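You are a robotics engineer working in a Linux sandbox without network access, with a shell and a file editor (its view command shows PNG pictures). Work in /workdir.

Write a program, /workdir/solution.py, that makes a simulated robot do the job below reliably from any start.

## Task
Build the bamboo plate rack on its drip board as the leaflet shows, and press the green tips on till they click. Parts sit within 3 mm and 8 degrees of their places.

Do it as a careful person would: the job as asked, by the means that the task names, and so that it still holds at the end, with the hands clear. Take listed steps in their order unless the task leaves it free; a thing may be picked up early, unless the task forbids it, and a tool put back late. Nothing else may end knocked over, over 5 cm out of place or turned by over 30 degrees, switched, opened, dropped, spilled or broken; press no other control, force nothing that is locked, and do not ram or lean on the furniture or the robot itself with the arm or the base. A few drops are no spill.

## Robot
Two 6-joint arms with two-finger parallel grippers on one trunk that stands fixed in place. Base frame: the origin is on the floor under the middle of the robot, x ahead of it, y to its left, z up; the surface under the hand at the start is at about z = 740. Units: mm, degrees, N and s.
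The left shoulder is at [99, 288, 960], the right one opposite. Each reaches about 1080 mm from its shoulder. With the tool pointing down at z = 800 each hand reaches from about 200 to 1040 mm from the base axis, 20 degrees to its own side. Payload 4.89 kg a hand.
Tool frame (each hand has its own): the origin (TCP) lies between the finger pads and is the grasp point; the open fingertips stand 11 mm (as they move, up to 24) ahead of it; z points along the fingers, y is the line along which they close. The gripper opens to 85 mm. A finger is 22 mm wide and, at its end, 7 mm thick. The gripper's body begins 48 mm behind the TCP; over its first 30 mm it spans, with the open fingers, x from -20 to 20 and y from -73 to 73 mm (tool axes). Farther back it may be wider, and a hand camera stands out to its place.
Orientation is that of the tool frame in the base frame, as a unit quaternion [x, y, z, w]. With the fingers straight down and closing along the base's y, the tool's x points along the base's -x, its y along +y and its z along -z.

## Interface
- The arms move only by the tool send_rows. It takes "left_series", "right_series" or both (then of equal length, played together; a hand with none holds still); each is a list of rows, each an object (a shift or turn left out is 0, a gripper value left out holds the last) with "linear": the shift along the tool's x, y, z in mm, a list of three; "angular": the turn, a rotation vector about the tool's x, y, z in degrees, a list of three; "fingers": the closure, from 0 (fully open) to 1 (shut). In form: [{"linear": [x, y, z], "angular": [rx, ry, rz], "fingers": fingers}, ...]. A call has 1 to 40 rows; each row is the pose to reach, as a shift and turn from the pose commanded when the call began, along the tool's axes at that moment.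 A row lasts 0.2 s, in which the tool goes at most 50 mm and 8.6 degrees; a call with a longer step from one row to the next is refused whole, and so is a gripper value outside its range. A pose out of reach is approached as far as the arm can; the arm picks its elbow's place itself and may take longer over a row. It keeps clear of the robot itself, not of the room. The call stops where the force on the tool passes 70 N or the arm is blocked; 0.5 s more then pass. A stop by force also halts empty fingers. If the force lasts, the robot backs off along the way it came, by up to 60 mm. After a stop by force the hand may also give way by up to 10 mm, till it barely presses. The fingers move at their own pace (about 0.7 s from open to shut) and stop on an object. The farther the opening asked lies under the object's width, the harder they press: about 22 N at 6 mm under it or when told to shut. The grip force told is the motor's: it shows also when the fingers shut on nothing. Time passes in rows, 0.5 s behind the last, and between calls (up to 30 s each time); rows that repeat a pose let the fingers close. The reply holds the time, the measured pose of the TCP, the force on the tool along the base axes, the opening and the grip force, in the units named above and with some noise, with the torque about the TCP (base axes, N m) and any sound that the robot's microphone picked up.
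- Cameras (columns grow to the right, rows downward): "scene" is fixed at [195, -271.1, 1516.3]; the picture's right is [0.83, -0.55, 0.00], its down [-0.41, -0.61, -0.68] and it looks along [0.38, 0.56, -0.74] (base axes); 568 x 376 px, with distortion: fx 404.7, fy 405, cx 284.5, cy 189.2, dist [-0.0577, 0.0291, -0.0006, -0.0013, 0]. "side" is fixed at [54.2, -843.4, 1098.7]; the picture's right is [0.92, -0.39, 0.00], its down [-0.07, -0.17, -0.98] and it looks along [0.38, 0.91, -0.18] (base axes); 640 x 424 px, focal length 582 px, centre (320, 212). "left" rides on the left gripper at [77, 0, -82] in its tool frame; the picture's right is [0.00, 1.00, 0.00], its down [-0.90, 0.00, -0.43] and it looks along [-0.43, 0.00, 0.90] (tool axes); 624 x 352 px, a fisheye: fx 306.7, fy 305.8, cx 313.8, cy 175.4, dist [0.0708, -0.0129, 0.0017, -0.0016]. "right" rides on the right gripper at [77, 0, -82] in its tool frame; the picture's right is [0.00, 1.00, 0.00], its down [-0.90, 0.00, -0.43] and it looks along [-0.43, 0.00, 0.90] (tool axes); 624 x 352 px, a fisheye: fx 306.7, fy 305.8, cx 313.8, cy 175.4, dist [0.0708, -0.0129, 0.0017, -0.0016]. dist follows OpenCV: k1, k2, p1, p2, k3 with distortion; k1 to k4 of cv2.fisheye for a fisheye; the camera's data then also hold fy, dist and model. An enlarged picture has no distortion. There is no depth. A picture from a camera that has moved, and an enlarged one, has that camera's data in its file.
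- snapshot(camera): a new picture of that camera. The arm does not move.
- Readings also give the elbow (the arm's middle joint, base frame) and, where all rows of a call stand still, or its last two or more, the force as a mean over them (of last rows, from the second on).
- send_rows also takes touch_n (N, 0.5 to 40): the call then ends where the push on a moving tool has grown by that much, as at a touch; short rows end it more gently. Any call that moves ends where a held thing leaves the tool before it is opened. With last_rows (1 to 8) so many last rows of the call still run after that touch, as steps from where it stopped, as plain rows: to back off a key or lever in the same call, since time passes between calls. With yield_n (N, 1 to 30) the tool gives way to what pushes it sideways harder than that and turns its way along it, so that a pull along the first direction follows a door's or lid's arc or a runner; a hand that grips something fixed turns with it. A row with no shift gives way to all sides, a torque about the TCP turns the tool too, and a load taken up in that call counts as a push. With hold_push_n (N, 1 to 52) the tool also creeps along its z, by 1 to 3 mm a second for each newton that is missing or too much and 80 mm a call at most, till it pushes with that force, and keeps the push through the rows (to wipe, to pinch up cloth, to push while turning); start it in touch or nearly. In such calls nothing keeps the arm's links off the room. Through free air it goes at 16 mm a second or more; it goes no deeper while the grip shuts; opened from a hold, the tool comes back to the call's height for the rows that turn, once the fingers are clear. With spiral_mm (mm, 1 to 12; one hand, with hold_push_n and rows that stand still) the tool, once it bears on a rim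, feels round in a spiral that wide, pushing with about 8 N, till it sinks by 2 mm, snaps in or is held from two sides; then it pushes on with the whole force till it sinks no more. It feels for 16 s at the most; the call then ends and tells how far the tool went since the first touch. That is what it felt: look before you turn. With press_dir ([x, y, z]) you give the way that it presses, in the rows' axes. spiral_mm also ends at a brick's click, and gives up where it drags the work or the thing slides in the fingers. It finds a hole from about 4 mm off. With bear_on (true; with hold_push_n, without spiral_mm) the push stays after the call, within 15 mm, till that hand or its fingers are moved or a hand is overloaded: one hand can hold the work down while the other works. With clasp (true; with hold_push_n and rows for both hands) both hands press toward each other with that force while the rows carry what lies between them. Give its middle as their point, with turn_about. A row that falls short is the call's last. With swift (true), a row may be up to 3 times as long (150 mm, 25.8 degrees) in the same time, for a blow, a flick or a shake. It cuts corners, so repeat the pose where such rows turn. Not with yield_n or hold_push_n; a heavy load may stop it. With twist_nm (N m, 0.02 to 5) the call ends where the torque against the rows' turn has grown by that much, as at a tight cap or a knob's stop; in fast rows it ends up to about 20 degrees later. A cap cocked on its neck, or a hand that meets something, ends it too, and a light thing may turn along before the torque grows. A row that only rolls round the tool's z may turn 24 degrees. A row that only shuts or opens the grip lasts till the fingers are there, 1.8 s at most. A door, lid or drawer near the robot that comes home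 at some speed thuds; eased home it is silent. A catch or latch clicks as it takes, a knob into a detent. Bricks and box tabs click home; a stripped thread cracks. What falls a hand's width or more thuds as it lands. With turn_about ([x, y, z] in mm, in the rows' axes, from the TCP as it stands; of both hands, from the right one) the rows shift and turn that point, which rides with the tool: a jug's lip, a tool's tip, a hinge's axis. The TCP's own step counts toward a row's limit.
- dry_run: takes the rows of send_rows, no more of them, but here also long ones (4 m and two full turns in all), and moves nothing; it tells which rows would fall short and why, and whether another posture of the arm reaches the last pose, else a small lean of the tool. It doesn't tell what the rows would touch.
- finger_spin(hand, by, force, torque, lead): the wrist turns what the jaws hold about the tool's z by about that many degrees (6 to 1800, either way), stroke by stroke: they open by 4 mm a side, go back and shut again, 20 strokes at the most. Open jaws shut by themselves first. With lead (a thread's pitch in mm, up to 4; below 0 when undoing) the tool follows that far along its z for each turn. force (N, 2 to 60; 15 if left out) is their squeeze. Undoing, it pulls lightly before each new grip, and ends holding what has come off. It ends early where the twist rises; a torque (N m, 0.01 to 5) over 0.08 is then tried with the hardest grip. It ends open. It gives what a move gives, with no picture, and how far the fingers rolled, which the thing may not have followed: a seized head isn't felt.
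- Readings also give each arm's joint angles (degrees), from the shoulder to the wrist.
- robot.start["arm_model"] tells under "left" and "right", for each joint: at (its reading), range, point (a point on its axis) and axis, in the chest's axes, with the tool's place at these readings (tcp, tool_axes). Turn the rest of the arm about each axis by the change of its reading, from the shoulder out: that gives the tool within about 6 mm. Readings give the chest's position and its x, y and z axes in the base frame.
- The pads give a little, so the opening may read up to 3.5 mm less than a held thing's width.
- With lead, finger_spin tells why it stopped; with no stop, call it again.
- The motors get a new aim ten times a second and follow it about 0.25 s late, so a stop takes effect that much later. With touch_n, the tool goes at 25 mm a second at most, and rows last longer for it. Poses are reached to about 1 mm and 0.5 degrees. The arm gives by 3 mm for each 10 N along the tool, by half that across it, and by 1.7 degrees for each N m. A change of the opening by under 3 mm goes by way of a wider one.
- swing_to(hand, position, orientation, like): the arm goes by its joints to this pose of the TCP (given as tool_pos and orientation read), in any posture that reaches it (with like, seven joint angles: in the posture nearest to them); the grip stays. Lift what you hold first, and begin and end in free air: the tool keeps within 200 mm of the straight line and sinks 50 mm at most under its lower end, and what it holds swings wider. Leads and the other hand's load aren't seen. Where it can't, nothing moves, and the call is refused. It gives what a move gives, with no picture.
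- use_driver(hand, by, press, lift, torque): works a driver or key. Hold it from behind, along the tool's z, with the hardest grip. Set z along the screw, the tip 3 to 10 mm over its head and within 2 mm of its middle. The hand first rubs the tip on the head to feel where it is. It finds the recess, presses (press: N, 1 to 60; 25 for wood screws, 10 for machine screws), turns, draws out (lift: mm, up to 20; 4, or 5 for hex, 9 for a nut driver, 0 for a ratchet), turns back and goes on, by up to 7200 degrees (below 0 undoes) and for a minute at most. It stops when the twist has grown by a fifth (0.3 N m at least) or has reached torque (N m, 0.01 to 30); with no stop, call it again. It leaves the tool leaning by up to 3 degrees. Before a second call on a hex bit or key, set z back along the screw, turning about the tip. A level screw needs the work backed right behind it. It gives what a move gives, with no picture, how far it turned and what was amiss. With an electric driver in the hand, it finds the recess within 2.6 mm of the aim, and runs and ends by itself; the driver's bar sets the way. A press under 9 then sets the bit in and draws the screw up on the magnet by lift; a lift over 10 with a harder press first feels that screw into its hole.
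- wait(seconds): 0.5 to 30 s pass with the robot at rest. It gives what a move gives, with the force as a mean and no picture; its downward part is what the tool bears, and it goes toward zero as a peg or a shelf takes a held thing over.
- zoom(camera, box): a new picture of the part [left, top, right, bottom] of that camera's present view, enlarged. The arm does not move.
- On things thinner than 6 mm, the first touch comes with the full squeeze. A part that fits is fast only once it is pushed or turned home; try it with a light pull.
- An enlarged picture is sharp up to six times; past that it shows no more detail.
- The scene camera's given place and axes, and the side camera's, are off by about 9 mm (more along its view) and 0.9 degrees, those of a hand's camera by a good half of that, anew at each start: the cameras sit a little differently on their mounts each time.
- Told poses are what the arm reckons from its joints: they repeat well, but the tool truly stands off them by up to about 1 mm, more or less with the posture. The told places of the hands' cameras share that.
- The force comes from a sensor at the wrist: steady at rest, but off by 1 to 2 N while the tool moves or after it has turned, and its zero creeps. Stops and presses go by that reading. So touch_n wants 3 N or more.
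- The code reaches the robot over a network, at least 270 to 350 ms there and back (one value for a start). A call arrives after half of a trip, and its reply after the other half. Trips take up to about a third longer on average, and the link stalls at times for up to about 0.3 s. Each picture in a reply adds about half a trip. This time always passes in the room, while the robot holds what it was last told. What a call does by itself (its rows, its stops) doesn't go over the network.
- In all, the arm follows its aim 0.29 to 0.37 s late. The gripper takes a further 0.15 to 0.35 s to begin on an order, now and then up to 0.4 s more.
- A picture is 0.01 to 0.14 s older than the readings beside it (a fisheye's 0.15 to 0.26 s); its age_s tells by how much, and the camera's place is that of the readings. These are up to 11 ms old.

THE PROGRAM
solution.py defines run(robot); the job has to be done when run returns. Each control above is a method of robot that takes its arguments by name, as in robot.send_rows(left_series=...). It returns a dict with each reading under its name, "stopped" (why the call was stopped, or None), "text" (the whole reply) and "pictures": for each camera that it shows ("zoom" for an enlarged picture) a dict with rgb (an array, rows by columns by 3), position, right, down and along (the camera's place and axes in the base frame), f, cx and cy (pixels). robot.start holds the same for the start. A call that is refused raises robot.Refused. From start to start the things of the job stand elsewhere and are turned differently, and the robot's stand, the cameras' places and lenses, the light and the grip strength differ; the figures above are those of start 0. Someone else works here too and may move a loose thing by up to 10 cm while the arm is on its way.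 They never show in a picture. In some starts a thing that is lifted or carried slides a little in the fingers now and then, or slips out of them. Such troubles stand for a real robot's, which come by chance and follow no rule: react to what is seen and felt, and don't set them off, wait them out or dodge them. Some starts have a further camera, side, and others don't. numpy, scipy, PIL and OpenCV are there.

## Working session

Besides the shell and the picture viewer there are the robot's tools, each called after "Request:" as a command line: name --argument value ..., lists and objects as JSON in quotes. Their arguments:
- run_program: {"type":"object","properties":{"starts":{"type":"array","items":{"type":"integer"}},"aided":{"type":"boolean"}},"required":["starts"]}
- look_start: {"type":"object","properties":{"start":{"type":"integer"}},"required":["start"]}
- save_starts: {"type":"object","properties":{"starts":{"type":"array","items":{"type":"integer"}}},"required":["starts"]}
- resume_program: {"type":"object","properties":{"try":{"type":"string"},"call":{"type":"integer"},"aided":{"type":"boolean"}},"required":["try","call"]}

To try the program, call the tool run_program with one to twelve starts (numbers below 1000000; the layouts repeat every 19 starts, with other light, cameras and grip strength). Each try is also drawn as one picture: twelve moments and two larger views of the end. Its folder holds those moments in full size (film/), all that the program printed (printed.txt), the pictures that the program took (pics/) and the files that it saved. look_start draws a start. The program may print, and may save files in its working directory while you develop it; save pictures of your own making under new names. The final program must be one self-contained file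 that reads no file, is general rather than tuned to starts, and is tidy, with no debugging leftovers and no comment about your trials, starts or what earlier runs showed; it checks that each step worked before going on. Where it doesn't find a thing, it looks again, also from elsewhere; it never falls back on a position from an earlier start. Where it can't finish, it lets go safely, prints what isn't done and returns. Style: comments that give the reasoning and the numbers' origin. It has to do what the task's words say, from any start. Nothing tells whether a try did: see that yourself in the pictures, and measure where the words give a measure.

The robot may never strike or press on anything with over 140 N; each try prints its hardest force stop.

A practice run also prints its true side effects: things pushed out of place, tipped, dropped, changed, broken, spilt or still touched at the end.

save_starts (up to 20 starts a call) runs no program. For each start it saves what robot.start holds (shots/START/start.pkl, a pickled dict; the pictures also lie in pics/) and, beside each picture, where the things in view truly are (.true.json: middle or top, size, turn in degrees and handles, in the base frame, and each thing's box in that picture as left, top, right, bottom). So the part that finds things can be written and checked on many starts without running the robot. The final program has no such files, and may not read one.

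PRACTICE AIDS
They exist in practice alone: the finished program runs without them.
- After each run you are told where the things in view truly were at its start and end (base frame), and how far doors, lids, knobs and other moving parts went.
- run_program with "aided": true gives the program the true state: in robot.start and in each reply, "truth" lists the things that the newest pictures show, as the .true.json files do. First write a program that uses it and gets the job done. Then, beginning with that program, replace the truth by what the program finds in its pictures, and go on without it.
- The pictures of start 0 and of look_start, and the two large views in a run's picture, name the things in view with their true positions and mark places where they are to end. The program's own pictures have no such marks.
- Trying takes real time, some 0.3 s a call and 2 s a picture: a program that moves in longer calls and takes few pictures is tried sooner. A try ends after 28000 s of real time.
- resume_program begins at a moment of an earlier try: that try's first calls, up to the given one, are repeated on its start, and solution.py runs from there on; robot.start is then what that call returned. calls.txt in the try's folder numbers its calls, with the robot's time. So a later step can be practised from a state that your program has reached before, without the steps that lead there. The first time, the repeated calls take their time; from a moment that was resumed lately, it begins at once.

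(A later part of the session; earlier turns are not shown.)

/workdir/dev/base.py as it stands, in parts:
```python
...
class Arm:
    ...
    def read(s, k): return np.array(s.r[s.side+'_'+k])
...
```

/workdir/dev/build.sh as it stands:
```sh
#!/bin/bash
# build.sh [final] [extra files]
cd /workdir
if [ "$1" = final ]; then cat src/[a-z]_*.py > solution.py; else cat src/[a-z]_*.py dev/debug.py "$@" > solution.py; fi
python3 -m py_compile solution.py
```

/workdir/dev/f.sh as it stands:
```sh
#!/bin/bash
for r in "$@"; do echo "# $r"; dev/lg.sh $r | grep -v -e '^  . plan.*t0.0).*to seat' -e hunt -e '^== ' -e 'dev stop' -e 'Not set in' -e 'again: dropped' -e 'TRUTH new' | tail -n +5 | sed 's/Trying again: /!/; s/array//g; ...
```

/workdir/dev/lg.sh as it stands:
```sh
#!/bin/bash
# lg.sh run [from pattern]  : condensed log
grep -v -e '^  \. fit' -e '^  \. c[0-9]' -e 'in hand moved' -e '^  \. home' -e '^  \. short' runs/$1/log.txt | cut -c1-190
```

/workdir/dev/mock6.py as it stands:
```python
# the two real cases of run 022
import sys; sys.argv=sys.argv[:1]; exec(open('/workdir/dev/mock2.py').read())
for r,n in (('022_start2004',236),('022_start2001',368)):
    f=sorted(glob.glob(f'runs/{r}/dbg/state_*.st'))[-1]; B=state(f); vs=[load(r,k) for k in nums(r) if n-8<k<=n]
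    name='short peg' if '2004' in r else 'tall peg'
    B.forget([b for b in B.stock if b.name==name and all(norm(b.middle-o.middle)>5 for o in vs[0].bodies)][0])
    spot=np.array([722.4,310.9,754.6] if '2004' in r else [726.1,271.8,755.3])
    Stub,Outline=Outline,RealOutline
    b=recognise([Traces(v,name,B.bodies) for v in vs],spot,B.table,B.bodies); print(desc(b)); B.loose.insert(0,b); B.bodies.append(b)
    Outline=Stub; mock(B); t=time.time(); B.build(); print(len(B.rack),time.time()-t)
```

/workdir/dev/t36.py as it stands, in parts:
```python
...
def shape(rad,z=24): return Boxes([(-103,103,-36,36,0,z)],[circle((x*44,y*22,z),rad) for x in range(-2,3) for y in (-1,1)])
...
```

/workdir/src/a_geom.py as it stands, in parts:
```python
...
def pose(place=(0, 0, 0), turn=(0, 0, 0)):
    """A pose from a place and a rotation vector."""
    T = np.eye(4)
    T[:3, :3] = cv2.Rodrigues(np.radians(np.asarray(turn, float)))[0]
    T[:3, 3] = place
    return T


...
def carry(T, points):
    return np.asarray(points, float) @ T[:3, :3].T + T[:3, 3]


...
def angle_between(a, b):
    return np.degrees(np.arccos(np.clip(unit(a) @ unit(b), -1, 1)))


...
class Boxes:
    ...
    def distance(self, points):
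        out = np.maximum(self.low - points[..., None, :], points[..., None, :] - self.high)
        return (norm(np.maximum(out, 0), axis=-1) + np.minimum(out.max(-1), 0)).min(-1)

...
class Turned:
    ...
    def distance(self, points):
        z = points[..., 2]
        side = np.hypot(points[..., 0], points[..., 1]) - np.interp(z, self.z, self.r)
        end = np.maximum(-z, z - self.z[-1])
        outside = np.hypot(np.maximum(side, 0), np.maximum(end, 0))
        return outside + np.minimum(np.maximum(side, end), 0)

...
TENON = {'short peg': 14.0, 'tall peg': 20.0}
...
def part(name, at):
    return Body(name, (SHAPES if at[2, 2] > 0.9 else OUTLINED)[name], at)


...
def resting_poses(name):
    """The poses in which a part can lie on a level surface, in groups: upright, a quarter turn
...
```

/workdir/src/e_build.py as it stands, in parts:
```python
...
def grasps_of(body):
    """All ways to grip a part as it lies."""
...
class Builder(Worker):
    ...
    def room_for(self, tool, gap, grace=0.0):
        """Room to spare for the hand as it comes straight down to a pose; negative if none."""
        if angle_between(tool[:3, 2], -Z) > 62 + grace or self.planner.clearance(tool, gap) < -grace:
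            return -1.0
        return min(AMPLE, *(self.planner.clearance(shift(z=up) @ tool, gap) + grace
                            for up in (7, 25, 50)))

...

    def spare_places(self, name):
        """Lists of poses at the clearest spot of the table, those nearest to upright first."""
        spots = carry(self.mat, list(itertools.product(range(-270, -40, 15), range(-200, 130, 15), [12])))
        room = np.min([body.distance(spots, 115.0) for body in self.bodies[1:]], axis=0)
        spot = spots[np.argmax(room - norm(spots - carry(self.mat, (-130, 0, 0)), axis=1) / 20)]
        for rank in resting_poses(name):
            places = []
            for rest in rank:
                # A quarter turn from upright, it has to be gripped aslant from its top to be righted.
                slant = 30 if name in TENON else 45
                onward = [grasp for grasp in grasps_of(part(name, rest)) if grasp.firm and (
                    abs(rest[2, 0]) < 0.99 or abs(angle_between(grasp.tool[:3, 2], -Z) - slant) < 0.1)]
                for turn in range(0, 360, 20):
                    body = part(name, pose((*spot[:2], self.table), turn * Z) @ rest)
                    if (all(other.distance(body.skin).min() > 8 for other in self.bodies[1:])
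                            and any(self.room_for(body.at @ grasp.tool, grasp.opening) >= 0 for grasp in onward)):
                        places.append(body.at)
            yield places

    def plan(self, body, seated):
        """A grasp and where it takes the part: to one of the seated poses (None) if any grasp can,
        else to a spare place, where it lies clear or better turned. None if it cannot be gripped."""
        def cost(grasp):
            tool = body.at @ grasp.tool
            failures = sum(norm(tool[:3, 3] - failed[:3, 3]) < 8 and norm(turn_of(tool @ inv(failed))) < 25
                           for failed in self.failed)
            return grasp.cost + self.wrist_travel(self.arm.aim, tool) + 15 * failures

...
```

```bash
cd /workdir && export OMP_NUM_THREADS=1 && cat dev/ed.py && cat /tmp/m5.txt && python3 - <<'E'
import sys; sys.path.insert(0,'dev')
f='/workdir/src/e_build.py'; s=open(f).read()
a=s.index('    def spare_places'); b=s.index('    def plan(self')
new='''    def clear_spots(self):
        """The clearest spots of the table, the best first."""
        spots = carry(self.mat, list(itertools.product(range(-270, -40, 15), range(-200, 130, 15), [12])))
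        room = np.min([body.distance(spots, 115.0) for body in self.bodies[1:]], axis=0)
        merit = room - norm(spots - carry(self.mat, (-130, 0, 0)), axis=1) / 20
        for _ in range(4):
            spot = spots[np.argmax(merit)]
            merit[norm(spots - spot, axis=1) < 70] = -np.inf
            yield np.r_[spot[:2], self.table]

    def spare_places(self, name):
        """Lists of poses at a clear spot from which a part can be taken on, nearest to upright first."""
        ranks = resting_poses(name)
        # A quarter turn from upright, a part has to be gripped aslant from its top to be righted.
        slant = 30 if name in TENON else 45
        for rank, spot in itertools.product(ranks, self.clear_spots()):
            places = []
            for k, rest in enumerate(rank):
                settled = ranks[0][k % 2] if name in TENON else rest
                onward = [grasp for grasp in grasps_of(part(name, settled)) if grasp.firm and (
                    abs(settled[2, 0]) < 0.99 or abs(angle_between(grasp.tool[:3, 2], -Z) - slant) < 0.1)]
                for frame in (pose(spot, turn * Z) for turn in range(0, 360, 20)):
                    body = part(name, frame @ settled)
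                    if (all(other.distance(body.skin).min() > 8 for other in self.bodies[1:])
                            and any(self.room_for(body.at @ grasp.tool, grasp.opening) >= 0 for grasp in onward)):
                        places.append(frame @ rest)
            yield places

'''
open(f,'w').write(s[:a]+new+s[b:])
E
time timeout 550 python3 dev/mock6.py
```

```text
def sub(path, pairs):
    s=open(path).read()
    for a,b in pairs:
        assert a in s, (path,a)
        s=s.replace(a,b)
    open(path,'w').write(s)
def cut(path,a,b,new):
    s=open(path).read(); i=s.index(a); j=s.index(b,i) if b else len(s)
    open(path,'w').write(s[:i]+new+s[j:])
0 0 ok 43s 
1 0 ok 81s {'drawn long rail': 1, 'put down long rail': 1}
2 0 ok 38s 
3 0 ok 47s {'put down tip': 1}
4 0 ok 44s {'put down cross bar': 1}
5 0 ok 60s {'put down cross bar': 1}
6 0 ok 58s 
7 0 ok 41s 
short peg(745.2,278.3,756.7|-145.6 t90.1)
back short peg
put down short peg
25 101.84996819496155
tall peg(759.2,194.0,791.2|98.6 t106.4)
back tall peg
put down tall peg
25 112.07146692276001
real	3m47.238s
user	3m45.267s
sys	0m0.255s
```

```bash
cd /workdir && cat > dev/lint.py <<'E'
import ast,builtins,symtable,re,collections,glob
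src=''.join(open(f).read() for f in sorted(glob.glob('/workdir/src/[a-z]_*.py')))
top=symtable.symtable(src,'s','exec'); G={s.get_name() for s in top.get_symbols() if s.is_assigned() or s.is_imported() or s.is_namespace()}
used=set()
def walk(t):
    for s in t.get_symbols():
        if s.is_global() and s.is_referenced():
            used.add(s.get_name())
            if s.get_name() not in G and not hasattr(builtins,s.get_name()): print('undefined',s.get_name(),t.get_name())
        if t.get_type()=='function' and s.is_local() and not s.is_referenced() and not s.get_name().startswith(('_','.')) and s.get_name()!='self':
            if not any(s.get_name() in [x.get_name() for x in c.get_symbols()] for c in t.get_children()): print('unused local',s.get_name(),t.get_name())
    for c in t.get_children(): walk(c)
walk(top); print('unused globals',G-used)
T=ast.parse(src); defs=set(); loads=collections.Counter()
for n in ast.walk(T):
    if isinstance(n,ast.ClassDef): defs|={m.name for m in n.body if isinstance(m,ast.FunctionDef)}
    if isinstance(n,ast.Attribute):
        if isinstance(n.ctx,ast.Store): defs.add(n.attr)
        else: loads[n.attr]+=1
print('unused attrs',[d for d in defs if not loads[d] and d!='__init__'])
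print('undefined self attrs',{n.attr for n in ast.walk(T) if isinstance(n,ast.Attribute) and isinstance(n.value,ast.Name) and n.value.id in('self','arm','builder') and n.attr not in defs})
L=src.splitlines(); print(len(L),'lines; >100:',sum(len(l)>100 for l in L),'>110:',sum(len(l)>110 for l in L))
E
python3 dev/lint.py; cat /tmp/m5.txt; dev/build.sh
```

```text
unused local z rectangle
unused local step rectangle
unused local x rectangle
unused local y rectangle
unused local eye edges
unused local step skin
unused local a edges
unused local name named
unused local low resting_poses
unused local high resting_poses
unused local half millimetre_moves
unused local step search
unused local skin __init__
unused local labels spots
unused local sides spots
unused local points support
unused local poses support
unused local own vantage
unused local bodies others
unused local yaw calibrate
unused local pitch calibrate
unused local aside calibrate
unused local height calibrate
unused local holes misses
unused local view find_block
unused local rails peg_seats
unused local slant spare_places
unused local gone supposing
unused local room ways_out
unused local ups plan_stroke
unused local name spare_hole
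unused local capped make_way
unused local built run
unused globals {'run'}
unused attrs ['share']
undefined self attrs {'locate'}
2055 lines; >100: 60 >110: 5
0 0 ok 43s 
1 0 ok 81s {'drawn long rail': 1, 'put down long rail': 1}
2 0 ok 38s 
3 0 ok 47s {'put down tip': 1}
4 0 ok 44s {'put down cross bar': 1}
5 0 ok 60s {'put down cross bar': 1}
6 0 ok 58s 
7 0 ok 41s 
8 0 ok 50s {'put down cross bar': 1}
9 0 ok 51s 
```

Request:
run_program --starts '[2001,2002,2004,2109,2111,2112,2113,2120,2121,2122,2123,2124]'

```text
start 2001: the program ran to its end; ended at 1026 s after 442 calls; force stops 0; side effects: none; picture: runs/023_start2001/film.png
truly, at the start (base frame, mm): drip board middle [713.0, 264.0, 750.0], turned -89.0 degrees; cross bar middle [707.0, 437.0, 750.0], turned 7.0 degrees; long rail middle [559.0, 306.0, 751.0], turned -90.0 degrees; cross bar middle [915.0, 499.0, 750.0], turned 143.0 degrees; long rail middle [477.0, 372.0, 751.0], turned 101.0 degrees; short peg middle [638.0, 82.0, 790.0], turned -103.0 degrees; short peg middle [628.0, 39.0, 790.0], turned -103.0 degrees; short peg middle [680.0, 72.0, 790.0], turned -103.0 degrees; short peg middle [670.0, 29.0, 790.0], turned -103.0 degrees; short peg middle [723.0, 62.0, 790.0], turned -103.0 degrees; short peg middle [713.0, 19.0, 790.0], turned -103.0 degrees; tall peg middle [766.0, 52.0, 808.0], turned -103.0 degrees; tall peg middle [756.0, 9.0, 808.0], turned -103.0 degrees; tall peg middle [809.0, 42.0, 808.0], turned -103.0 degrees; tall peg middle [799.0, -1.0, 808.0], turned -103.0 degrees; spoon pot middle [618.0, 524.0, 783.0], turned 43.0 degrees
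truly, at the end (base frame, mm): drip board middle [713.0, 264.0, 750.0], turned -89.0 degrees; cross bar middle [711.0, 376.0, 761.0], turned 1.0 degrees; long rail middle [755.0, 301.0, 762.0], turned -89.0 degrees; cross bar middle [714.0, 224.0, 761.0], turned -179.0 degrees; long rail middle [671.0, 300.0, 762.0], turned 91.0 degrees; short peg middle [754.0, 339.0, 799.0], turned -103.0 degrees; short peg middle [755.0, 301.0, 799.0], turned -104.0 degrees; short peg middle [755.0, 263.0, 799.0], turned -104.0 degrees; short peg middle [670.0, 337.0, 799.0], turned -103.0 degrees; short peg middle [671.0, 299.0, 799.0], turned -103.0 degrees; short peg middle [672.0, 262.0, 799.0], turned -134.0 degrees; tall peg middle [753.0, 377.0, 817.0], turned -123.0 degrees; tall peg middle [756.0, 225.0, 817.0], turned -104.0 degrees; tall peg middle [669.0, 375.0, 817.0], turned -103.0 degrees; tall peg middle [673.0, 223.0, 817.0], turned -104.0 degrees; spoon pot middle [715.0, 164.0, 793.0], turned 44.0 degrees
stopped in row 14 (left hand): the held thing left the tool
The rack is built.
 real 1703s cpu 213s

start 2002: the program ran to its end; ended at 963 s after 413 calls; force stops 0; side effects: none; picture: runs/023_start2002/film.png
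truly, at the start (base frame, mm): drip board middle [747.0, 278.0, 750.0], turned -91.0 degrees; cross bar middle [632.0, 434.0, 750.0], turned -82.0 degrees; long rail middle [447.0, 357.0, 751.0], turned 125.0 degrees; cross bar middle [771.0, 472.0, 750.0], turned -10.0 degrees; long rail middle [515.0, 210.0, 751.0], turned -17.0 degrees; short peg middle [658.0, 79.0, 790.0], turned -85.0 degrees; short peg middle [661.0, 35.0, 790.0], turned -85.0 degrees; short peg middle [702.0, 83.0, 790.0], turned -85.0 degrees; short peg middle [705.0, 39.0, 790.0], turned -85.0 degrees; short peg middle [745.0, 87.0, 790.0], turned -85.0 degrees; short peg middle [749.0, 43.0, 790.0], turned -85.0 degrees; tall peg middle [789.0, 91.0, 808.0], turned -85.0 degrees; tall peg middle [793.0, 47.0, 808.0], turned -85.0 degrees; tall peg middle [833.0, 94.0, 808.0], turned -85.0 degrees; tall peg middle [837.0, 50.0, 808.0], turned -85.0 degrees; spoon pot middle [761.0, 577.0, 783.0], turned 4.0 degrees
truly, at the end (base frame, mm): drip board middle [747.0, 278.0, 750.0], turned -91.0 degrees; cross bar middle [748.0, 390.0, 761.0], turned 0.0 degrees; long rail middle [705.0, 315.0, 762.0], turned 89.0 degrees; cross bar middle [746.0, 238.0, 761.0], turned -1.0 degrees; long rail middle [789.0, 314.0, 762.0], turned -91.0 degrees; short peg middle [789.0, 352.0, 799.0], turned -91.0 degrees; short peg middle [789.0, 314.0, 799.0], turned -91.0 degrees; short peg middle [788.0, 276.0, 799.0], turned -91.0 degrees; short peg middle [705.0, 352.0, 799.0], turned -110.0 degrees; short peg middle [704.0, 315.0, 799.0], turned -105.0 degrees; short peg middle [704.0, 277.0, 799.0], turned -45.0 degrees; tall peg middle [790.0, 390.0, 817.0], turned -90.0 degrees; tall peg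 middle [788.0, 238.0, 817.0], turned -91.0 degrees; tall peg middle [706.0, 390.0, 817.0], turned -90.0 degrees; tall peg middle [704.0, 239.0, 817.0], turned -91.0 degrees; spoon pot middle [745.0, 178.0, 793.0], turned 4.0 degrees
stopped in row 10 (left hand): the held thing left the tool
The rack is built.
 real 1707s cpu 236s

start 2004: the program ran to its end; ended at 1471 s after 508 calls; force stops 0; side effects: none; picture: runs/023_start2004/film.png
truly, at the start (base frame, mm): drip board middle [713.0, 246.0, 750.0], turned -93.0 degrees; cross bar middle [695.0, 472.0, 750.0], turned -48.0 degrees; long rail middle [426.0, 436.0, 751.0], turned 74.0 degrees; cross bar middle [580.0, 466.0, 750.0], turned -83.0 degrees; long rail middle [557.0, 282.0, 751.0], turned -99.0 degrees; short peg middle [541.0, 66.0, 790.0], turned -103.0 degrees; short peg middle [531.0, 23.0, 790.0], turned -103.0 degrees; short peg middle [584.0, 56.0, 790.0], turned -103.0 degrees; short peg middle [574.0, 14.0, 790.0], turned -103.0 degrees; short peg middle [626.0, 47.0, 790.0], turned -103.0 degrees; short peg middle [617.0, 4.0, 790.0], turned -103.0 degrees; tall peg middle [669.0, 37.0, 808.0], turned -103.0 degrees; tall peg middle [659.0, -6.0, 808.0], turned -103.0 degrees; tall peg middle [712.0, 27.0, 808.0], turned -103.0 degrees; tall peg middle [702.0, -16.0, 808.0], turned -103.0 degrees; spoon pot middle [400.0, 175.0, 783.0], turned 165.0 degrees
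truly, at the end (base frame, mm): drip board middle [713.0, 247.0, 750.0], turned -93.0 degrees; cross bar middle [718.0, 359.0, 761.0], turned -3.0 degrees; long rail middle [673.0, 286.0, 762.0], turned 88.0 degrees; cross bar middle [711.0, 207.0, 761.0], turned -3.0 degrees; long rail middle [756.0, 281.0, 762.0], turned -93.0 degrees; short peg middle [758.0, 319.0, 799.0], turned -107.0 degrees; short peg middle [757.0, 281.0, 799.0], turned -107.0 degrees; short peg middle [755.0, 243.0, 799.0], turned -108.0 degrees; short peg middle [674.0, 324.0, 799.0], turned -107.0 degrees; short peg middle [673.0, 286.0, 799.0], turned -78.0 degrees; short peg middle [671.0, 248.0, 799.0], turned -166.0 degrees; tall peg middle [760.0, 357.0, 817.0], turned -108.0 degrees; tall peg middle [753.0, 205.0, 817.0], turned -107.0 degrees; tall peg middle [676.0, 362.0, 817.0], turned -107.0 degrees; tall peg middle [669.0, 210.0, 817.0], turned -107.0 degrees; spoon pot middle [709.0, 146.0, 793.0], turned 163.0 degrees
the short peg hangs askew in the fingers
the peg block has been moved
the tip is out of the reach of the fingers
The rack is built.
 real 3181s cpu 1190s

start 2109: the program ran to its end; ended at 931 s after 394 calls; force stops 0; side effects: none; picture: runs/023_start2109/film.png
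truly, at the start (base frame, mm): drip board middle [689.0, 334.0, 750.0], turned -105.0 degrees; cross bar middle [644.0, 606.0, 750.0], turned -13.0 degrees; long rail middle [439.0, 288.0, 751.0], turned -170.0 degrees; cross bar middle [544.0, 523.0, 750.0], turned 0.0 degrees; long rail middle [440.0, 99.0, 751.0], turned -145.0 degrees; short peg middle [566.0, 147.0, 790.0], turned -92.0 degrees; short peg middle [564.0, 103.0, 790.0], turned -92.0 degrees; short peg middle [610.0, 146.0, 790.0], turned -92.0 degrees; short peg middle [608.0, 102.0, 790.0], turned -92.0 degrees; short peg middle [654.0, 144.0, 790.0], turned -92.0 degrees; short peg middle [652.0, 100.0, 790.0], turned -92.0 degrees; tall peg middle [698.0, 142.0, 808.0], turned -92.0 degrees; tall peg middle [696.0, 98.0, 808.0], turned -92.0 degrees; tall peg middle [742.0, 141.0, 808.0], turned -92.0 degrees; tall peg middle [740.0, 97.0, 808.0], turned -92.0 degrees; spoon pot middle [431.0, 478.0, 783.0], turned 94.0 degrees
truly, at the end (base frame, mm): drip board middle [689.0, 334.0, 750.0], turned -105.0 degrees; cross bar middle [717.0, 442.0, 761.0], turned -15.0 degrees; long rail middle [657.0, 380.0, 762.0], turned -105.0 degrees; cross bar middle [679.0, 295.0, 761.0], turned -15.0 degrees; long rail middle [738.0, 359.0, 762.0], turned -105.0 degrees; short peg middle [748.0, 395.0, 799.0], turned -90.0 degrees; short peg middle [739.0, 359.0, 799.0], turned -90.0 degrees; short peg middle [729.0, 322.0, 799.0], turned -91.0 degrees; short peg middle [667.0, 417.0, 799.0], turned -90.0 degrees; short peg middle [657.0, 380.0, 799.0], turned -119.0 degrees; short peg middle [647.0, 343.0, 799.0], turned -60.0 degrees; tall peg middle [758.0, 432.0, 817.0], turned -78.0 degrees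; tall peg middle [719.0, 285.0, 817.0], turned -90.0 degrees; tall peg middle [676.0, 453.0, 817.0], turned -90.0 degrees; tall peg middle [638.0, 306.0, 817.0], turned -76.0 degrees; spoon pot middle [663.0, 237.0, 793.0], turned 94.0 degrees
The rack is built.
 real 1581s cpu 178s

start 2111: the program ran to its end; ended at 912 s after 394 calls; force stops 0; side effects: none; picture: runs/023_start2111/film.png
truly, at the start (base frame, mm): drip board middle [698.0, 232.0, 750.0], turned -90.0 degrees; cross bar middle [430.0, 477.0, 750.0], turned 15.0 degrees; long rail middle [575.0, 231.0, 751.0], turned -80.0 degrees; cross bar middle [729.0, 438.0, 750.0], turned 150.0 degrees; long rail middle [814.0, 150.0, 751.0], turned -86.0 degrees; short peg middle [592.0, 47.0, 790.0], turned -94.0 degrees; short peg middle [589.0, 3.0, 790.0], turned -94.0 degrees; short peg middle [636.0, 44.0, 790.0], turned -94.0 degrees; short peg middle [633.0, 0.0, 790.0], turned -94.0 degrees; short peg middle [680.0, 41.0, 790.0], turned -94.0 degrees; short peg middle [677.0, -3.0, 790.0], turned -94.0 degrees; tall peg middle [724.0, 38.0, 808.0], turned -94.0 degrees; tall peg middle [721.0, -5.0, 808.0], turned -94.0 degrees; tall peg middle [768.0, 36.0, 808.0], turned -94.0 degrees; tall peg middle [765.0, -8.0, 808.0], turned -94.0 degrees; spoon pot middle [607.0, 443.0, 783.0], turned 63.0 degrees
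truly, at the end (base frame, mm): drip board middle [698.0, 232.0, 750.0], turned -90.0 degrees; cross bar middle [698.0, 344.0, 761.0], turned 0.0 degrees; long rail middle [740.0, 268.0, 762.0], turned -90.0 degrees; cross bar middle [698.0, 192.0, 761.0], turned -180.0 degrees; long rail middle [656.0, 268.0, 762.0], turned -90.0 degrees; short peg middle [740.0, 306.0, 799.0], turned -90.0 degrees; short peg middle [740.0, 269.0, 799.0], turned -90.0 degrees; short peg middle [740.0, 230.0, 799.0], turned -90.0 degrees; short peg middle [656.0, 306.0, 799.0], turned -90.0 degrees; short peg middle [656.0, 268.0, 799.0], turned -104.0 degrees; short peg middle [656.0, 230.0, 799.0], turned -135.0 degrees; tall peg middle [740.0, 344.0, 817.0], turned -90.0 degrees; tall peg middle [739.0, 192.0, 817.0], turned -90.0 degrees; tall peg middle [656.0, 344.0, 817.0], turned -90.0 degrees; tall peg middle [655.0, 192.0, 817.0], turned -90.0 degrees; spoon pot middle [698.0, 131.0, 793.0], turned 63.0 degrees
The rack is built.
 real 1513s cpu 170s

start 2112: the program ran to its end; ended at 1114 s after 456 calls; force stops 0; side effects: none; picture: runs/023_start2112/film.png
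truly, at the start (base frame, mm): drip board middle [660.0, 252.0, 750.0], turned -93.0 degrees; cross bar middle [733.0, 476.0, 750.0], turned 160.0 degrees; long rail middle [388.0, 183.0, 751.0], turned 142.0 degrees; cross bar middle [779.0, 309.0, 750.0], turned 85.0 degrees; long rail middle [537.0, 239.0, 751.0], turned -84.0 degrees; short peg middle [554.0, 77.0, 790.0], turned -90.0 degrees; short peg middle [554.0, 33.0, 790.0], turned -90.0 degrees; short peg middle [598.0, 78.0, 790.0], turned -90.0 degrees; short peg middle [598.0, 34.0, 790.0], turned -90.0 degrees; short peg middle [641.0, 78.0, 790.0], turned -90.0 degrees; short peg middle [642.0, 34.0, 790.0], turned -90.0 degrees; tall peg middle [685.0, 78.0, 808.0], turned -90.0 degrees; tall peg middle [686.0, 34.0, 808.0], turned -90.0 degrees; tall peg middle [729.0, 78.0, 808.0], turned -90.0 degrees; tall peg middle [730.0, 34.0, 808.0], turned -90.0 degrees; spoon pot middle [486.0, 405.0, 783.0], turned 105.0 degrees
truly, at the end (base frame, mm): drip board middle [660.0, 252.0, 750.0], turned -93.0 degrees; cross bar middle [667.0, 363.0, 761.0], turned 177.0 degrees; long rail middle [621.0, 290.0, 762.0], turned 87.0 degrees; cross bar middle [658.0, 212.0, 761.0], turned 177.0 degrees; long rail middle [705.0, 285.0, 762.0], turned -93.0 degrees; short peg middle [707.0, 324.0, 799.0], turned -93.0 degrees; short peg middle [705.0, 285.0, 799.0], turned -93.0 degrees; short peg middle [703.0, 248.0, 799.0], turned -108.0 degrees; short peg middle [623.0, 328.0, 799.0], turned -93.0 degrees; short peg middle [621.0, 290.0, 799.0], turned -107.0 degrees; short peg middle [619.0, 252.0, 799.0], turned -48.0 degrees; tall peg middle [709.0, 361.0, 817.0], turned -93.0 degrees; tall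 peg middle [700.0, 210.0, 817.0], turned -93.0 degrees; tall peg middle [625.0, 366.0, 817.0], turned -154.0 degrees; tall peg middle [616.0, 214.0, 817.0], turned -94.0 degrees; spoon pot middle [654.0, 151.0, 793.0], turned 170.0 degrees
stopped in row 10 (left hand): the held thing left the tool
the hand fell short of its goal
The rack is built.
 real 1843s cpu 256s

start 2113: the program ran to its end; ended at 898 s after 413 calls; force stops 0; side effects: none; picture: runs/023_start2113/film.png
truly, at the start (base frame, mm): drip board middle [777.0, 325.0, 750.0], turned -88.0 degrees; cross bar middle [804.0, 510.0, 750.0], turned -5.0 degrees; long rail middle [521.0, 332.0, 751.0], turned 22.0 degrees; cross bar middle [974.0, 576.0, 750.0], turned 177.0 degrees; long rail middle [543.0, 477.0, 751.0], turned -5.0 degrees; short peg middle [679.0, 154.0, 790.0], turned -90.0 degrees; short peg middle [679.0, 110.0, 790.0], turned -90.0 degrees; short peg middle [723.0, 155.0, 790.0], turned -90.0 degrees; short peg middle [723.0, 111.0, 790.0], turned -90.0 degrees; short peg middle [767.0, 155.0, 790.0], turned -90.0 degrees; short peg middle [767.0, 111.0, 790.0], turned -90.0 degrees; tall peg middle [811.0, 155.0, 808.0], turned -90.0 degrees; tall peg middle [811.0, 111.0, 808.0], turned -90.0 degrees; tall peg middle [855.0, 155.0, 808.0], turned -90.0 degrees; tall peg middle [855.0, 111.0, 808.0], turned -90.0 degrees; spoon pot middle [604.0, 568.0, 783.0], turned 128.0 degrees
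truly, at the end (base frame, mm): drip board middle [777.0, 325.0, 750.0], turned -88.0 degrees; cross bar middle [774.0, 437.0, 761.0], turned 2.0 degrees; long rail middle [734.0, 360.0, 762.0], turned 92.0 degrees; cross bar middle [779.0, 285.0, 761.0], turned -178.0 degrees; long rail middle [818.0, 362.0, 762.0], turned -88.0 degrees; short peg middle [817.0, 400.0, 799.0], turned -88.0 degrees; short peg middle [818.0, 362.0, 799.0], turned -88.0 degrees; short peg middle [819.0, 325.0, 799.0], turned -88.0 degrees; short peg middle [733.0, 398.0, 799.0], turned -88.0 degrees; short peg middle [734.0, 359.0, 799.0], turned -103.0 degrees; short peg middle [735.0, 321.0, 799.0], turned -133.0 degrees; tall peg middle [816.0, 439.0, 817.0], turned -88.0 degrees; tall peg middle [821.0, 286.0, 817.0], turned -88.0 degrees; tall peg middle [732.0, 435.0, 817.0], turned -88.0 degrees; tall peg middle [737.0, 284.0, 817.0], turned -88.0 degrees; spoon pot middle [780.0, 224.0, 793.0], turned 130.0 degrees
The rack is built.
 real 1515s cpu 174s

start 2120: the program ran to its end; ended at 904 s after 405 calls; force stops 0; side effects: none; picture: runs/023_start2120/film.png
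truly, at the start (base frame, mm): drip board middle [707.0, 244.0, 750.0], turned -88.0 degrees; cross bar middle [699.0, 415.0, 750.0], turned -2.0 degrees; long rail middle [490.0, 356.0, 751.0], turned 9.0 degrees; cross bar middle [490.0, 437.0, 750.0], turned 165.0 degrees; long rail middle [414.0, 208.0, 751.0], turned 75.0 degrees; short peg middle [551.0, -11.0, 790.0], turned -80.0 degrees; short peg middle [559.0, -55.0, 790.0], turned -80.0 degrees; short peg middle [595.0, -4.0, 790.0], turned -80.0 degrees; short peg middle [602.0, -47.0, 790.0], turned -80.0 degrees; short peg middle [638.0, 4.0, 790.0], turned -80.0 degrees; short peg middle [646.0, -39.0, 790.0], turned -80.0 degrees; tall peg middle [681.0, 12.0, 808.0], turned -80.0 degrees; tall peg middle [689.0, -31.0, 808.0], turned -80.0 degrees; tall peg middle [725.0, 20.0, 808.0], turned -80.0 degrees; tall peg middle [732.0, -24.0, 808.0], turned -80.0 degrees; spoon pot middle [612.0, 483.0, 783.0], turned 65.0 degrees
truly, at the end (base frame, mm): drip board middle [707.0, 244.0, 750.0], turned -88.0 degrees; cross bar middle [703.0, 355.0, 761.0], turned 3.0 degrees; long rail middle [747.0, 282.0, 762.0], turned 92.0 degrees; cross bar middle [708.0, 204.0, 761.0], turned -177.0 degrees; long rail middle [664.0, 278.0, 762.0], turned 92.0 degrees; short peg middle [746.0, 320.0, 799.0], turned -73.0 degrees; short peg middle [747.0, 282.0, 799.0], turned -73.0 degrees; short peg middle [749.0, 244.0, 799.0], turned -73.0 degrees; short peg middle [662.0, 315.0, 799.0], turned -73.0 degrees; short peg middle [663.0, 278.0, 799.0], turned -103.0 degrees; short peg middle [665.0, 239.0, 799.0], turned -44.0 degrees; tall peg middle [745.0, 358.0, 817.0], turned -88.0 degrees; tall peg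 middle [750.0, 206.0, 817.0], turned -73.0 degrees; tall peg middle [661.0, 353.0, 817.0], turned -74.0 degrees; tall peg middle [666.0, 202.0, 817.0], turned -73.0 degrees; spoon pot middle [711.0, 142.0, 793.0], turned 68.0 degrees
The rack is built.
 real 1585s cpu 180s

start 2121: the program ran to its end; ended at 861 s after 388 calls; force stops 0; side effects: none; picture: runs/023_start2121/film.png
truly, at the start (base frame, mm): drip board middle [661.0, 366.0, 750.0], turned 88.0 degrees; cross bar middle [792.0, 259.0, 750.0], turned -84.0 degrees; long rail middle [529.0, 385.0, 751.0], turned -103.0 degrees; cross bar middle [644.0, 615.0, 750.0], turned 168.0 degrees; long rail middle [372.0, 468.0, 751.0], turned 100.0 degrees; short peg middle [577.0, 137.0, 790.0], turned -90.0 degrees; short peg middle [577.0, 93.0, 790.0], turned -90.0 degrees; short peg middle [621.0, 137.0, 790.0], turned -90.0 degrees; short peg middle [621.0, 93.0, 790.0], turned -90.0 degrees; short peg middle [665.0, 137.0, 790.0], turned -90.0 degrees; short peg middle [665.0, 93.0, 790.0], turned -90.0 degrees; tall peg middle [709.0, 137.0, 808.0], turned -90.0 degrees; tall peg middle [709.0, 93.0, 808.0], turned -90.0 degrees; tall peg middle [753.0, 137.0, 808.0], turned -90.0 degrees; tall peg middle [753.0, 93.0, 808.0], turned -90.0 degrees; spoon pot middle [468.0, 602.0, 783.0], turned 106.0 degrees
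truly, at the end (base frame, mm): drip board middle [661.0, 366.0, 750.0], turned 88.0 degrees; cross bar middle [657.0, 253.0, 761.0], turned -2.0 degrees; long rail middle [702.0, 328.0, 762.0], turned -92.0 degrees; cross bar middle [663.0, 405.0, 761.0], turned 178.0 degrees; long rail middle [618.0, 331.0, 762.0], turned 88.0 degrees; short peg middle [700.0, 290.0, 799.0], turned -92.0 degrees; short peg middle [702.0, 328.0, 799.0], turned -92.0 degrees; short peg middle [704.0, 366.0, 799.0], turned -92.0 degrees; short peg middle [616.0, 293.0, 799.0], turned -92.0 degrees; short peg middle [618.0, 331.0, 799.0], turned -106.0 degrees; short peg middle [619.0, 369.0, 799.0], turned -47.0 degrees; tall peg middle [699.0, 252.0, 817.0], turned -93.0 degrees; tall peg middle [705.0, 404.0, 817.0], turned -92.0 degrees; tall peg middle [615.0, 255.0, 817.0], turned -93.0 degrees; tall peg middle [621.0, 407.0, 817.0], turned -92.0 degrees; spoon pot middle [665.0, 467.0, 793.0], turned 120.0 degrees
The rack is built.
 real 1495s cpu 181s

start 2122: the program ran to its end; ended at 934 s after 406 calls; force stops 0; side effects: none; picture: runs/023_start2122/film.png
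truly, at the start (base frame, mm): drip board middle [770.0, 278.0, 750.0], turned -88.0 degrees; cross bar middle [561.0, 551.0, 750.0], turned 23.0 degrees; long rail middle [512.0, 360.0, 751.0], turned 75.0 degrees; cross bar middle [778.0, 488.0, 750.0], turned -46.0 degrees; long rail middle [605.0, 289.0, 751.0], turned -110.0 degrees; short peg middle [576.0, 88.0, 790.0], turned -90.0 degrees; short peg middle [576.0, 44.0, 790.0], turned -90.0 degrees; short peg middle [620.0, 88.0, 790.0], turned -90.0 degrees; short peg middle [620.0, 44.0, 790.0], turned -90.0 degrees; short peg middle [664.0, 87.0, 790.0], turned -90.0 degrees; short peg middle [664.0, 43.0, 790.0], turned -90.0 degrees; tall peg middle [708.0, 87.0, 808.0], turned -90.0 degrees; tall peg middle [708.0, 43.0, 808.0], turned -90.0 degrees; tall peg middle [752.0, 87.0, 808.0], turned -90.0 degrees; tall peg middle [752.0, 43.0, 808.0], turned -90.0 degrees; spoon pot middle [610.0, 469.0, 783.0], turned -2.0 degrees
truly, at the end (base frame, mm): drip board middle [770.0, 278.0, 750.0], turned -88.0 degrees; cross bar middle [766.0, 390.0, 761.0], turned 2.0 degrees; long rail middle [727.0, 312.0, 762.0], turned 92.0 degrees; cross bar middle [771.0, 238.0, 761.0], turned 2.0 degrees; long rail middle [811.0, 315.0, 762.0], turned -88.0 degrees; short peg middle [810.0, 353.0, 799.0], turned -88.0 degrees; short peg middle [811.0, 315.0, 799.0], turned -88.0 degrees; short peg middle [812.0, 277.0, 799.0], turned -87.0 degrees; short peg middle [726.0, 351.0, 799.0], turned -88.0 degrees; short peg middle [727.0, 312.0, 799.0], turned -102.0 degrees; short peg middle [728.0, 275.0, 799.0], turned -74.0 degrees; tall peg middle [808.0, 391.0, 817.0], turned -89.0 degrees; tall peg middle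 [813.0, 239.0, 817.0], turned -88.0 degrees; tall peg middle [724.0, 388.0, 817.0], turned -88.0 degrees; tall peg middle [730.0, 236.0, 817.0], turned -88.0 degrees; spoon pot middle [773.0, 177.0, 793.0], turned -15.0 degrees
The rack is built.
 real 1588s cpu 188s

start 2123: the program ran to its end; ended at 901 s after 399 calls; force stops 0; side effects: none; picture: runs/023_start2123/film.png
truly, at the start (base frame, mm): drip board middle [695.0, 274.0, 750.0], turned -91.0 degrees; cross bar middle [742.0, 451.0, 750.0], turned 9.0 degrees; long rail middle [436.0, 172.0, 751.0], turned -177.0 degrees; cross bar middle [746.0, 526.0, 750.0], turned -180.0 degrees; long rail middle [477.0, 377.0, 751.0], turned 16.0 degrees; short peg middle [590.0, 88.0, 790.0], turned -87.0 degrees; short peg middle [593.0, 44.0, 790.0], turned -87.0 degrees; short peg middle [634.0, 90.0, 790.0], turned -87.0 degrees; short peg middle [637.0, 46.0, 790.0], turned -87.0 degrees; short peg middle [678.0, 92.0, 790.0], turned -87.0 degrees; short peg middle [681.0, 48.0, 790.0], turned -87.0 degrees; tall peg middle [722.0, 95.0, 808.0], turned -87.0 degrees; tall peg middle [724.0, 51.0, 808.0], turned -87.0 degrees; tall peg middle [766.0, 97.0, 808.0], turned -87.0 degrees; tall peg middle [768.0, 53.0, 808.0], turned -87.0 degrees; spoon pot middle [529.0, 484.0, 783.0], turned 116.0 degrees
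truly, at the end (base frame, mm): drip board middle [695.0, 274.0, 750.0], turned -91.0 degrees; cross bar middle [694.0, 234.0, 761.0], turned 0.0 degrees; long rail middle [653.0, 311.0, 762.0], turned -91.0 degrees; cross bar middle [697.0, 386.0, 761.0], turned 180.0 degrees; long rail middle [737.0, 310.0, 762.0], turned 89.0 degrees; short peg middle [738.0, 348.0, 799.0], turned -91.0 degrees; short peg middle [737.0, 310.0, 799.0], turned -92.0 degrees; short peg middle [736.0, 272.0, 799.0], turned -92.0 degrees; short peg middle [654.0, 349.0, 799.0], turned -91.0 degrees; short peg middle [653.0, 310.0, 799.0], turned -106.0 degrees; short peg middle [652.0, 273.0, 799.0], turned -47.0 degrees; tall peg middle [739.0, 386.0, 817.0], turned -92.0 degrees; tall peg middle [736.0, 234.0, 817.0], turned -92.0 degrees; tall peg middle [655.0, 386.0, 817.0], turned -91.0 degrees; tall peg middle [652.0, 235.0, 817.0], turned -92.0 degrees; spoon pot middle [694.0, 173.0, 793.0], turned 101.0 degrees
The rack is built.
 real 1546s cpu 175s

start 2124: the program ran to its end; ended at 1001 s after 415 calls; force stops 0; side effects: none; picture: runs/023_start2124/film.png
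truly, at the start (base frame, mm): drip board middle [681.0, 238.0, 750.0], turned -96.0 degrees; cross bar middle [745.0, 521.0, 750.0], turned 171.0 degrees; long rail middle [466.0, 345.0, 751.0], turned 116.0 degrees; cross bar middle [468.0, 478.0, 750.0], turned 5.0 degrees; long rail middle [544.0, 248.0, 751.0], turned -90.0 degrees; short peg middle [595.0, 50.0, 790.0], turned -104.0 degrees; short peg middle [584.0, 7.0, 790.0], turned -104.0 degrees; short peg middle [638.0, 39.0, 790.0], turned -104.0 degrees; short peg middle [627.0, -4.0, 790.0], turned -104.0 degrees; short peg middle [680.0, 28.0, 790.0], turned -104.0 degrees; short peg middle [670.0, -14.0, 790.0], turned -104.0 degrees; tall peg middle [723.0, 18.0, 808.0], turned -104.0 degrees; tall peg middle [712.0, -25.0, 808.0], turned -104.0 degrees; tall peg middle [766.0, 7.0, 808.0], turned -104.0 degrees; tall peg middle [755.0, -36.0, 808.0], turned -104.0 degrees; spoon pot middle [370.0, 198.0, 783.0], turned -121.0 degrees
truly, at the end (base frame, mm): drip board middle [681.0, 238.0, 750.0], turned -96.0 degrees; cross bar middle [676.0, 198.0, 761.0], turned 173.0 degrees; long rail middle [727.0, 269.0, 762.0], turned 84.0 degrees; cross bar middle [693.0, 349.0, 761.0], turned -7.0 degrees; long rail middle [643.0, 279.0, 762.0], turned -97.0 degrees; short peg middle [731.0, 307.0, 799.0], turned -111.0 degrees; short peg middle [727.0, 269.0, 799.0], turned -111.0 degrees; short peg middle [722.0, 231.0, 799.0], turned -111.0 degrees; short peg middle [647.0, 316.0, 799.0], turned -96.0 degrees; short peg middle [643.0, 278.0, 799.0], turned -111.0 degrees; short peg middle [638.0, 241.0, 799.0], turned -82.0 degrees; tall peg middle [735.0, 344.0, 817.0], turned -110.0 degrees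; tall peg middle [718.0, 193.0, 817.0], turned -111.0 degrees; tall peg middle [652.0, 354.0, 817.0], turned -111.0 degrees; tall peg middle [634.0, 203.0, 817.0], turned -111.0 degrees; spoon pot middle [669.0, 137.0, 793.0], turned -158.0 degrees
the long rail is not where it was
The rack is built.
 real 1799s cpu 245s
```

```bash
cd /workdir && cp -r src dev/src_v6 && ls runs/023_start2004 runs/023_start2004/film && cat dev/tile.py && dev/f.sh 023_start2004 023_start2112 023_start2001 023_start2002 023_start2124
```

```text
runs/023_start2004:
calls.txt
dbg
film
film.png
log.txt
pics
printed.txt
solution.py

runs/023_start2004/film:
00_0s.png
01_44s.png
02_102s.png
03_150s.png
04_213s.png
05_306s.png
06_478s.png
07_672s.png
08_860s.png
09_1026s.png
10_1271s.png
11_1471s.png
import sys, cv2, numpy as np
# tile.py out cols height files...
out,cols,h=sys.argv[1],int(sys.argv[2]),int(sys.argv[3])
ims=[]
for f in sys.argv[4:]:
    rot=f.endswith('@'); f=f.rstrip('@')
    im=cv2.imread(f)
    if rot: im=im[::-1,::-1].copy()
    im=cv2.resize(im,(int(im.shape[1]*h/im.shape[0]),h),interpolation=cv2.INTER_AREA if h<im.shape[0] else cv2.INTER_CUBIC)
    cv2.putText(im,f.split('/')[-1][:-4],(3,14),0,.5,(0,255,255),1)
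    ims.append(im)
w=max(i.shape[1] for i in ims)
ims=[np.pad(i,((0,0),(0,w-i.shape[1]),(0,0))) for i in ims]
while len(ims)%cols: ims.append(ims[0]*0)
cv2.imwrite(out,np.vstack([np.hstack(ims[i:i+cols]) for i in range(0,len(ims),cols)]))
# 023_start2004
in hand NOT FOUND [ 0. -0.  0.] [0. 0. 0.] foot [0. 0. 0.]
!the short peg hangs askew in the fingers
ex call 219 short peg(402.5,53.0,746.0|170.4 t89.7)
plan short peg(402.5,53.0,746.0|170.4 t89.7) w12 cost 9 yaw -98 lean [30. -4.] at [22.6 -3.  58.6] to seat
!the peg block has been moved
plan NONE tip(603.4,126.3,739.5|-0.0 t0.0)
stroke tip(603.4,126.3,739.5|-0.0 t0.0) None
!the tip is out of the reach of the fingers
ex call 413 tip(607.7,140.6,739.8|-1.1 t0.1)
plan NONE tip(607.7,140.6,739.8|-1.1 t0.1)
stroke tip(607.7,140.6,739.8|-1.1 t0.1) None
ex call 427 tip(607.6,140.6,740.1|-89.7 t0.3)
plan NONE tip(607.6,140.6,740.1|-89.7 t0.3)
stroke tip(607.6,140.6,740.1|-89.7 t0.3) None
ex call 441 tip(607.7,140.7,739.9|69.4 t0.2)
plan NONE tip(607.7,140.7,739.9|69.4 t0.2)
stroke tip(607.7,140.7,739.9|69.4 t0.2) (([620.75, 142.15, 769.89]), ((-20.608222987929384), ([-10.56, -28.08,   0.  ])), ([-
ex call 457 tip(585.4,144.4,740.2|42.9 t0.1)
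plan tip(585.4,144.4,740.2|42.9 t0.1) w17 cost 14 yaw 73 lean [0. 0.] at [ 6.   3.5 26.5] to tip(519.0,270.0,739.5|50.0 t0.0)
The rack is built.
# 023_start2112
plan tip(624.4,456.0,740.0|0.0 t0.0) w17 cost 9 yaw -90 lean [30.  0.] at [ 0.  -5.6 28.7] to tip(459.5,195.5,740.0|-10.0 t0.
!stopped in row 10 (left hand): the held thing left the tool; the commanded pose is now the measured one
ex call 419 spoon pot(374.4,369.2,768.4|-67.3 t89.8)
plan spoon pot(374.4,369.2,768.4|-67.3 t89.8) w56 cost 118 yaw -155 lean [ 2. 33.] at [-15.1  -5.2  24.1] to spoon pot(459.6,
!the hand fell short of its goal
The rack is built.
# 023_start2001
!stopped in row 14 (left hand): the held thing left the tool; the commanded pose is now the measured one
ex call 258 tall peg(763.7,138.0,755.8|111.3 t94.8)
plan tall peg(763.7,138.0,755.8|111.3 t94.8) w12 cost 31 yaw 130 lean [-8. -6.] at [-21.7   0.6  65.2] to tall peg(477.9,391.
plan tall peg(477.9,391.6,745.8|30.0 t90.0) w12 cost 9 yaw -60 lean [26. 15.] at [-22.8   0.7  96.5] to seat
The rack is built.
# 023_start2002
!stopped in row 10 (left hand): the held thing left the tool; the commanded pose is now the measured one
ex call 114 rail(531.9,328.8,740.2|110.4 t0.0)
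The rack is built.
# 023_start2124
!the rail is not where it was
ex call 123 rail(577.8,305.9,740.7|87.0 t3.9)
plan rail(577.8,305.9,740.7|87.0 t3.9) w18 cost 3 yaw 87 lean [-10.   4.] at [ 3.2  0.  28. ] to seat
The rack is built.
```

View /workdir/runs/023_start2004/film.png

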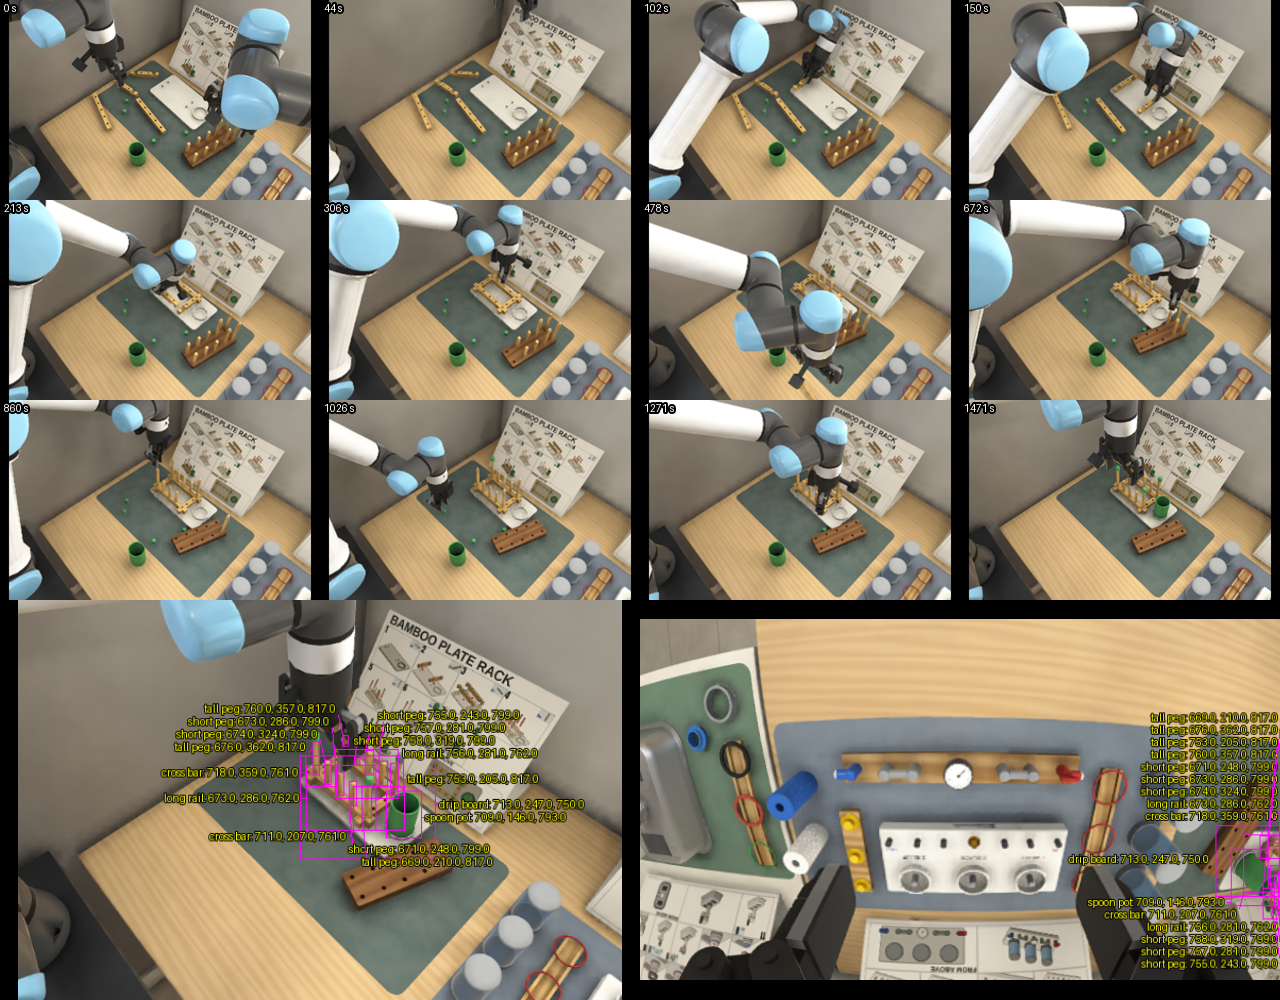

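```bash
cd /workdir && export OMP_NUM_THREADS=1 && cat > dev/ends.py <<'E'
# ends.py RUNPREFIX : crops of the last moment round the rack
import sys,glob,cv2,numpy as np
ims=[]
for r in sorted(glob.glob(f'/workdir/runs/{sys.argv[1]}_*')):
    im=cv2.imread(sorted(glob.glob(r+'/film/*.png'))[-1]); h,w=im.shape[:2]
    hsv=cv2.cvtColor(im,cv2.COLOR_BGR2HSV); m=(hsv[...,0]>45)&(hsv[...,0]<80)&(hsv[...,1]>110)&(hsv[...,2]>40); m[:,int(w*.8):]=0
    ys,xs=np.nonzero(m); cx,cy=int(np.percentile(xs,10)+np.percentile(xs,90))//2-10,int(np.median(ys))-15
    x0,y0=np.clip(cx-80,0,w-160),np.clip(cy-62,0,h-124); c=cv2.resize(im[y0:y0+124,x0:x0+160],None,fx=2.2,fy=2.2,interpolation=cv2.INTER_CUBIC)
    cv2.putText(c,r.split('start')[1],(4,16),0,.6,(0,255,255),2); ims.append(c)
while len(ims)%4: ims.append(ims[0]*0)
cv2.imwrite('/tmp/ends.png',np.vstack([np.hstack(ims[i:i+4]) for i in range(0,len(ims),4)]))
E
python3 dev/ends.py 023; for r in runs/023*; do echo -n "$(grep -c snap $r/log.txt) "; done; echo; cat dev/t29.py; ls runs/023_start2004/dbg | grep state_17
```

```text
4 4 4 4 4 4 4 4 4 4 4 4 
import sys; a5=sys.argv; exec(open('dev/off.py').read())
B=state(a5[1]); b=[x for x in B.loose if x.name==a5[2]][0]; print(desc(b), 'mat', B.mat[:3,3], heading(B.mat[:3,0]), 'in mat', carry(inv(B.mat),b.middle))
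print([desc(x) for x in B.stock])
B.bodies.remove(b); R=[]
for g in grasps_of(b):
    t=b.at@g.tool; po=B.planner.linkage.posture(t)
    if angle_between(t[:3,2],-Z)>62: continue
    P=carry(t,hand_skin(round(g.opening))[:,:3])
    R.append((round(B.planner.clearance(t,g.opening,None,-99),1),round(B.room_for(t,g.opening),1),g.width,g.opening,g.tool[0,3].round(),np.round(yaw_and_lean(t)[0]),yaw_and_lean(t)[1].round(),[(o.name,round(float(d),1)) for o in B.bodies if (d:=(o.distance(P)-hand_skin(round(g.opening))[:,3]).min())<0],po and [(o.name,int(d.argmin()),round(float(d.min()))) for o in B.bodies if (d:=(o.distance(po[1][:,:3],110.)-po[1][:,3]-12)).min()<0]))
for r in sorted(R,key=lambda r:-r[0])[:14]: print('  ',*r)
state_17_399.st
state_17_401.st
state_17_415.st
state_17_429.st
state_17_445.st
state_17_468.stTraceback (most recent call last):
  File "/workdir/dev/ends.py", line 7, in <module>
    ys,xs=np.nonzero(m); cx,cy=int(np.percentile(xs,10)+np.percentile(xs,90))//2-10,int(np.median(ys))-15
                                   ~~~~~~~~~~~~~^^^^^^^
    return _quantile_unchecked(
        a, q, axis, out, overwrite_input, method, keepdims, weights)
    return _ureduce(a,
                    func=_quantile_ureduce_func,
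    ...<5 lines>...
                    overwrite_input=overwrite_input,
                    method=method)
    r = func(a, **kwargs)
    result = _quantile(arr,
                       quantiles=q,
    ...<2 lines>...
                       out=out,
                       weights=wgt)
    previous = arr[previous_indexes]
               ~~~^^^^^^^^^^^^^^^^^^
IndexError: index 0 is out of bounds for axis 0 with size 0
```

View /tmp/ends.png

```text
The path /tmp/ends.png does not exist. Please provide a valid path.
```

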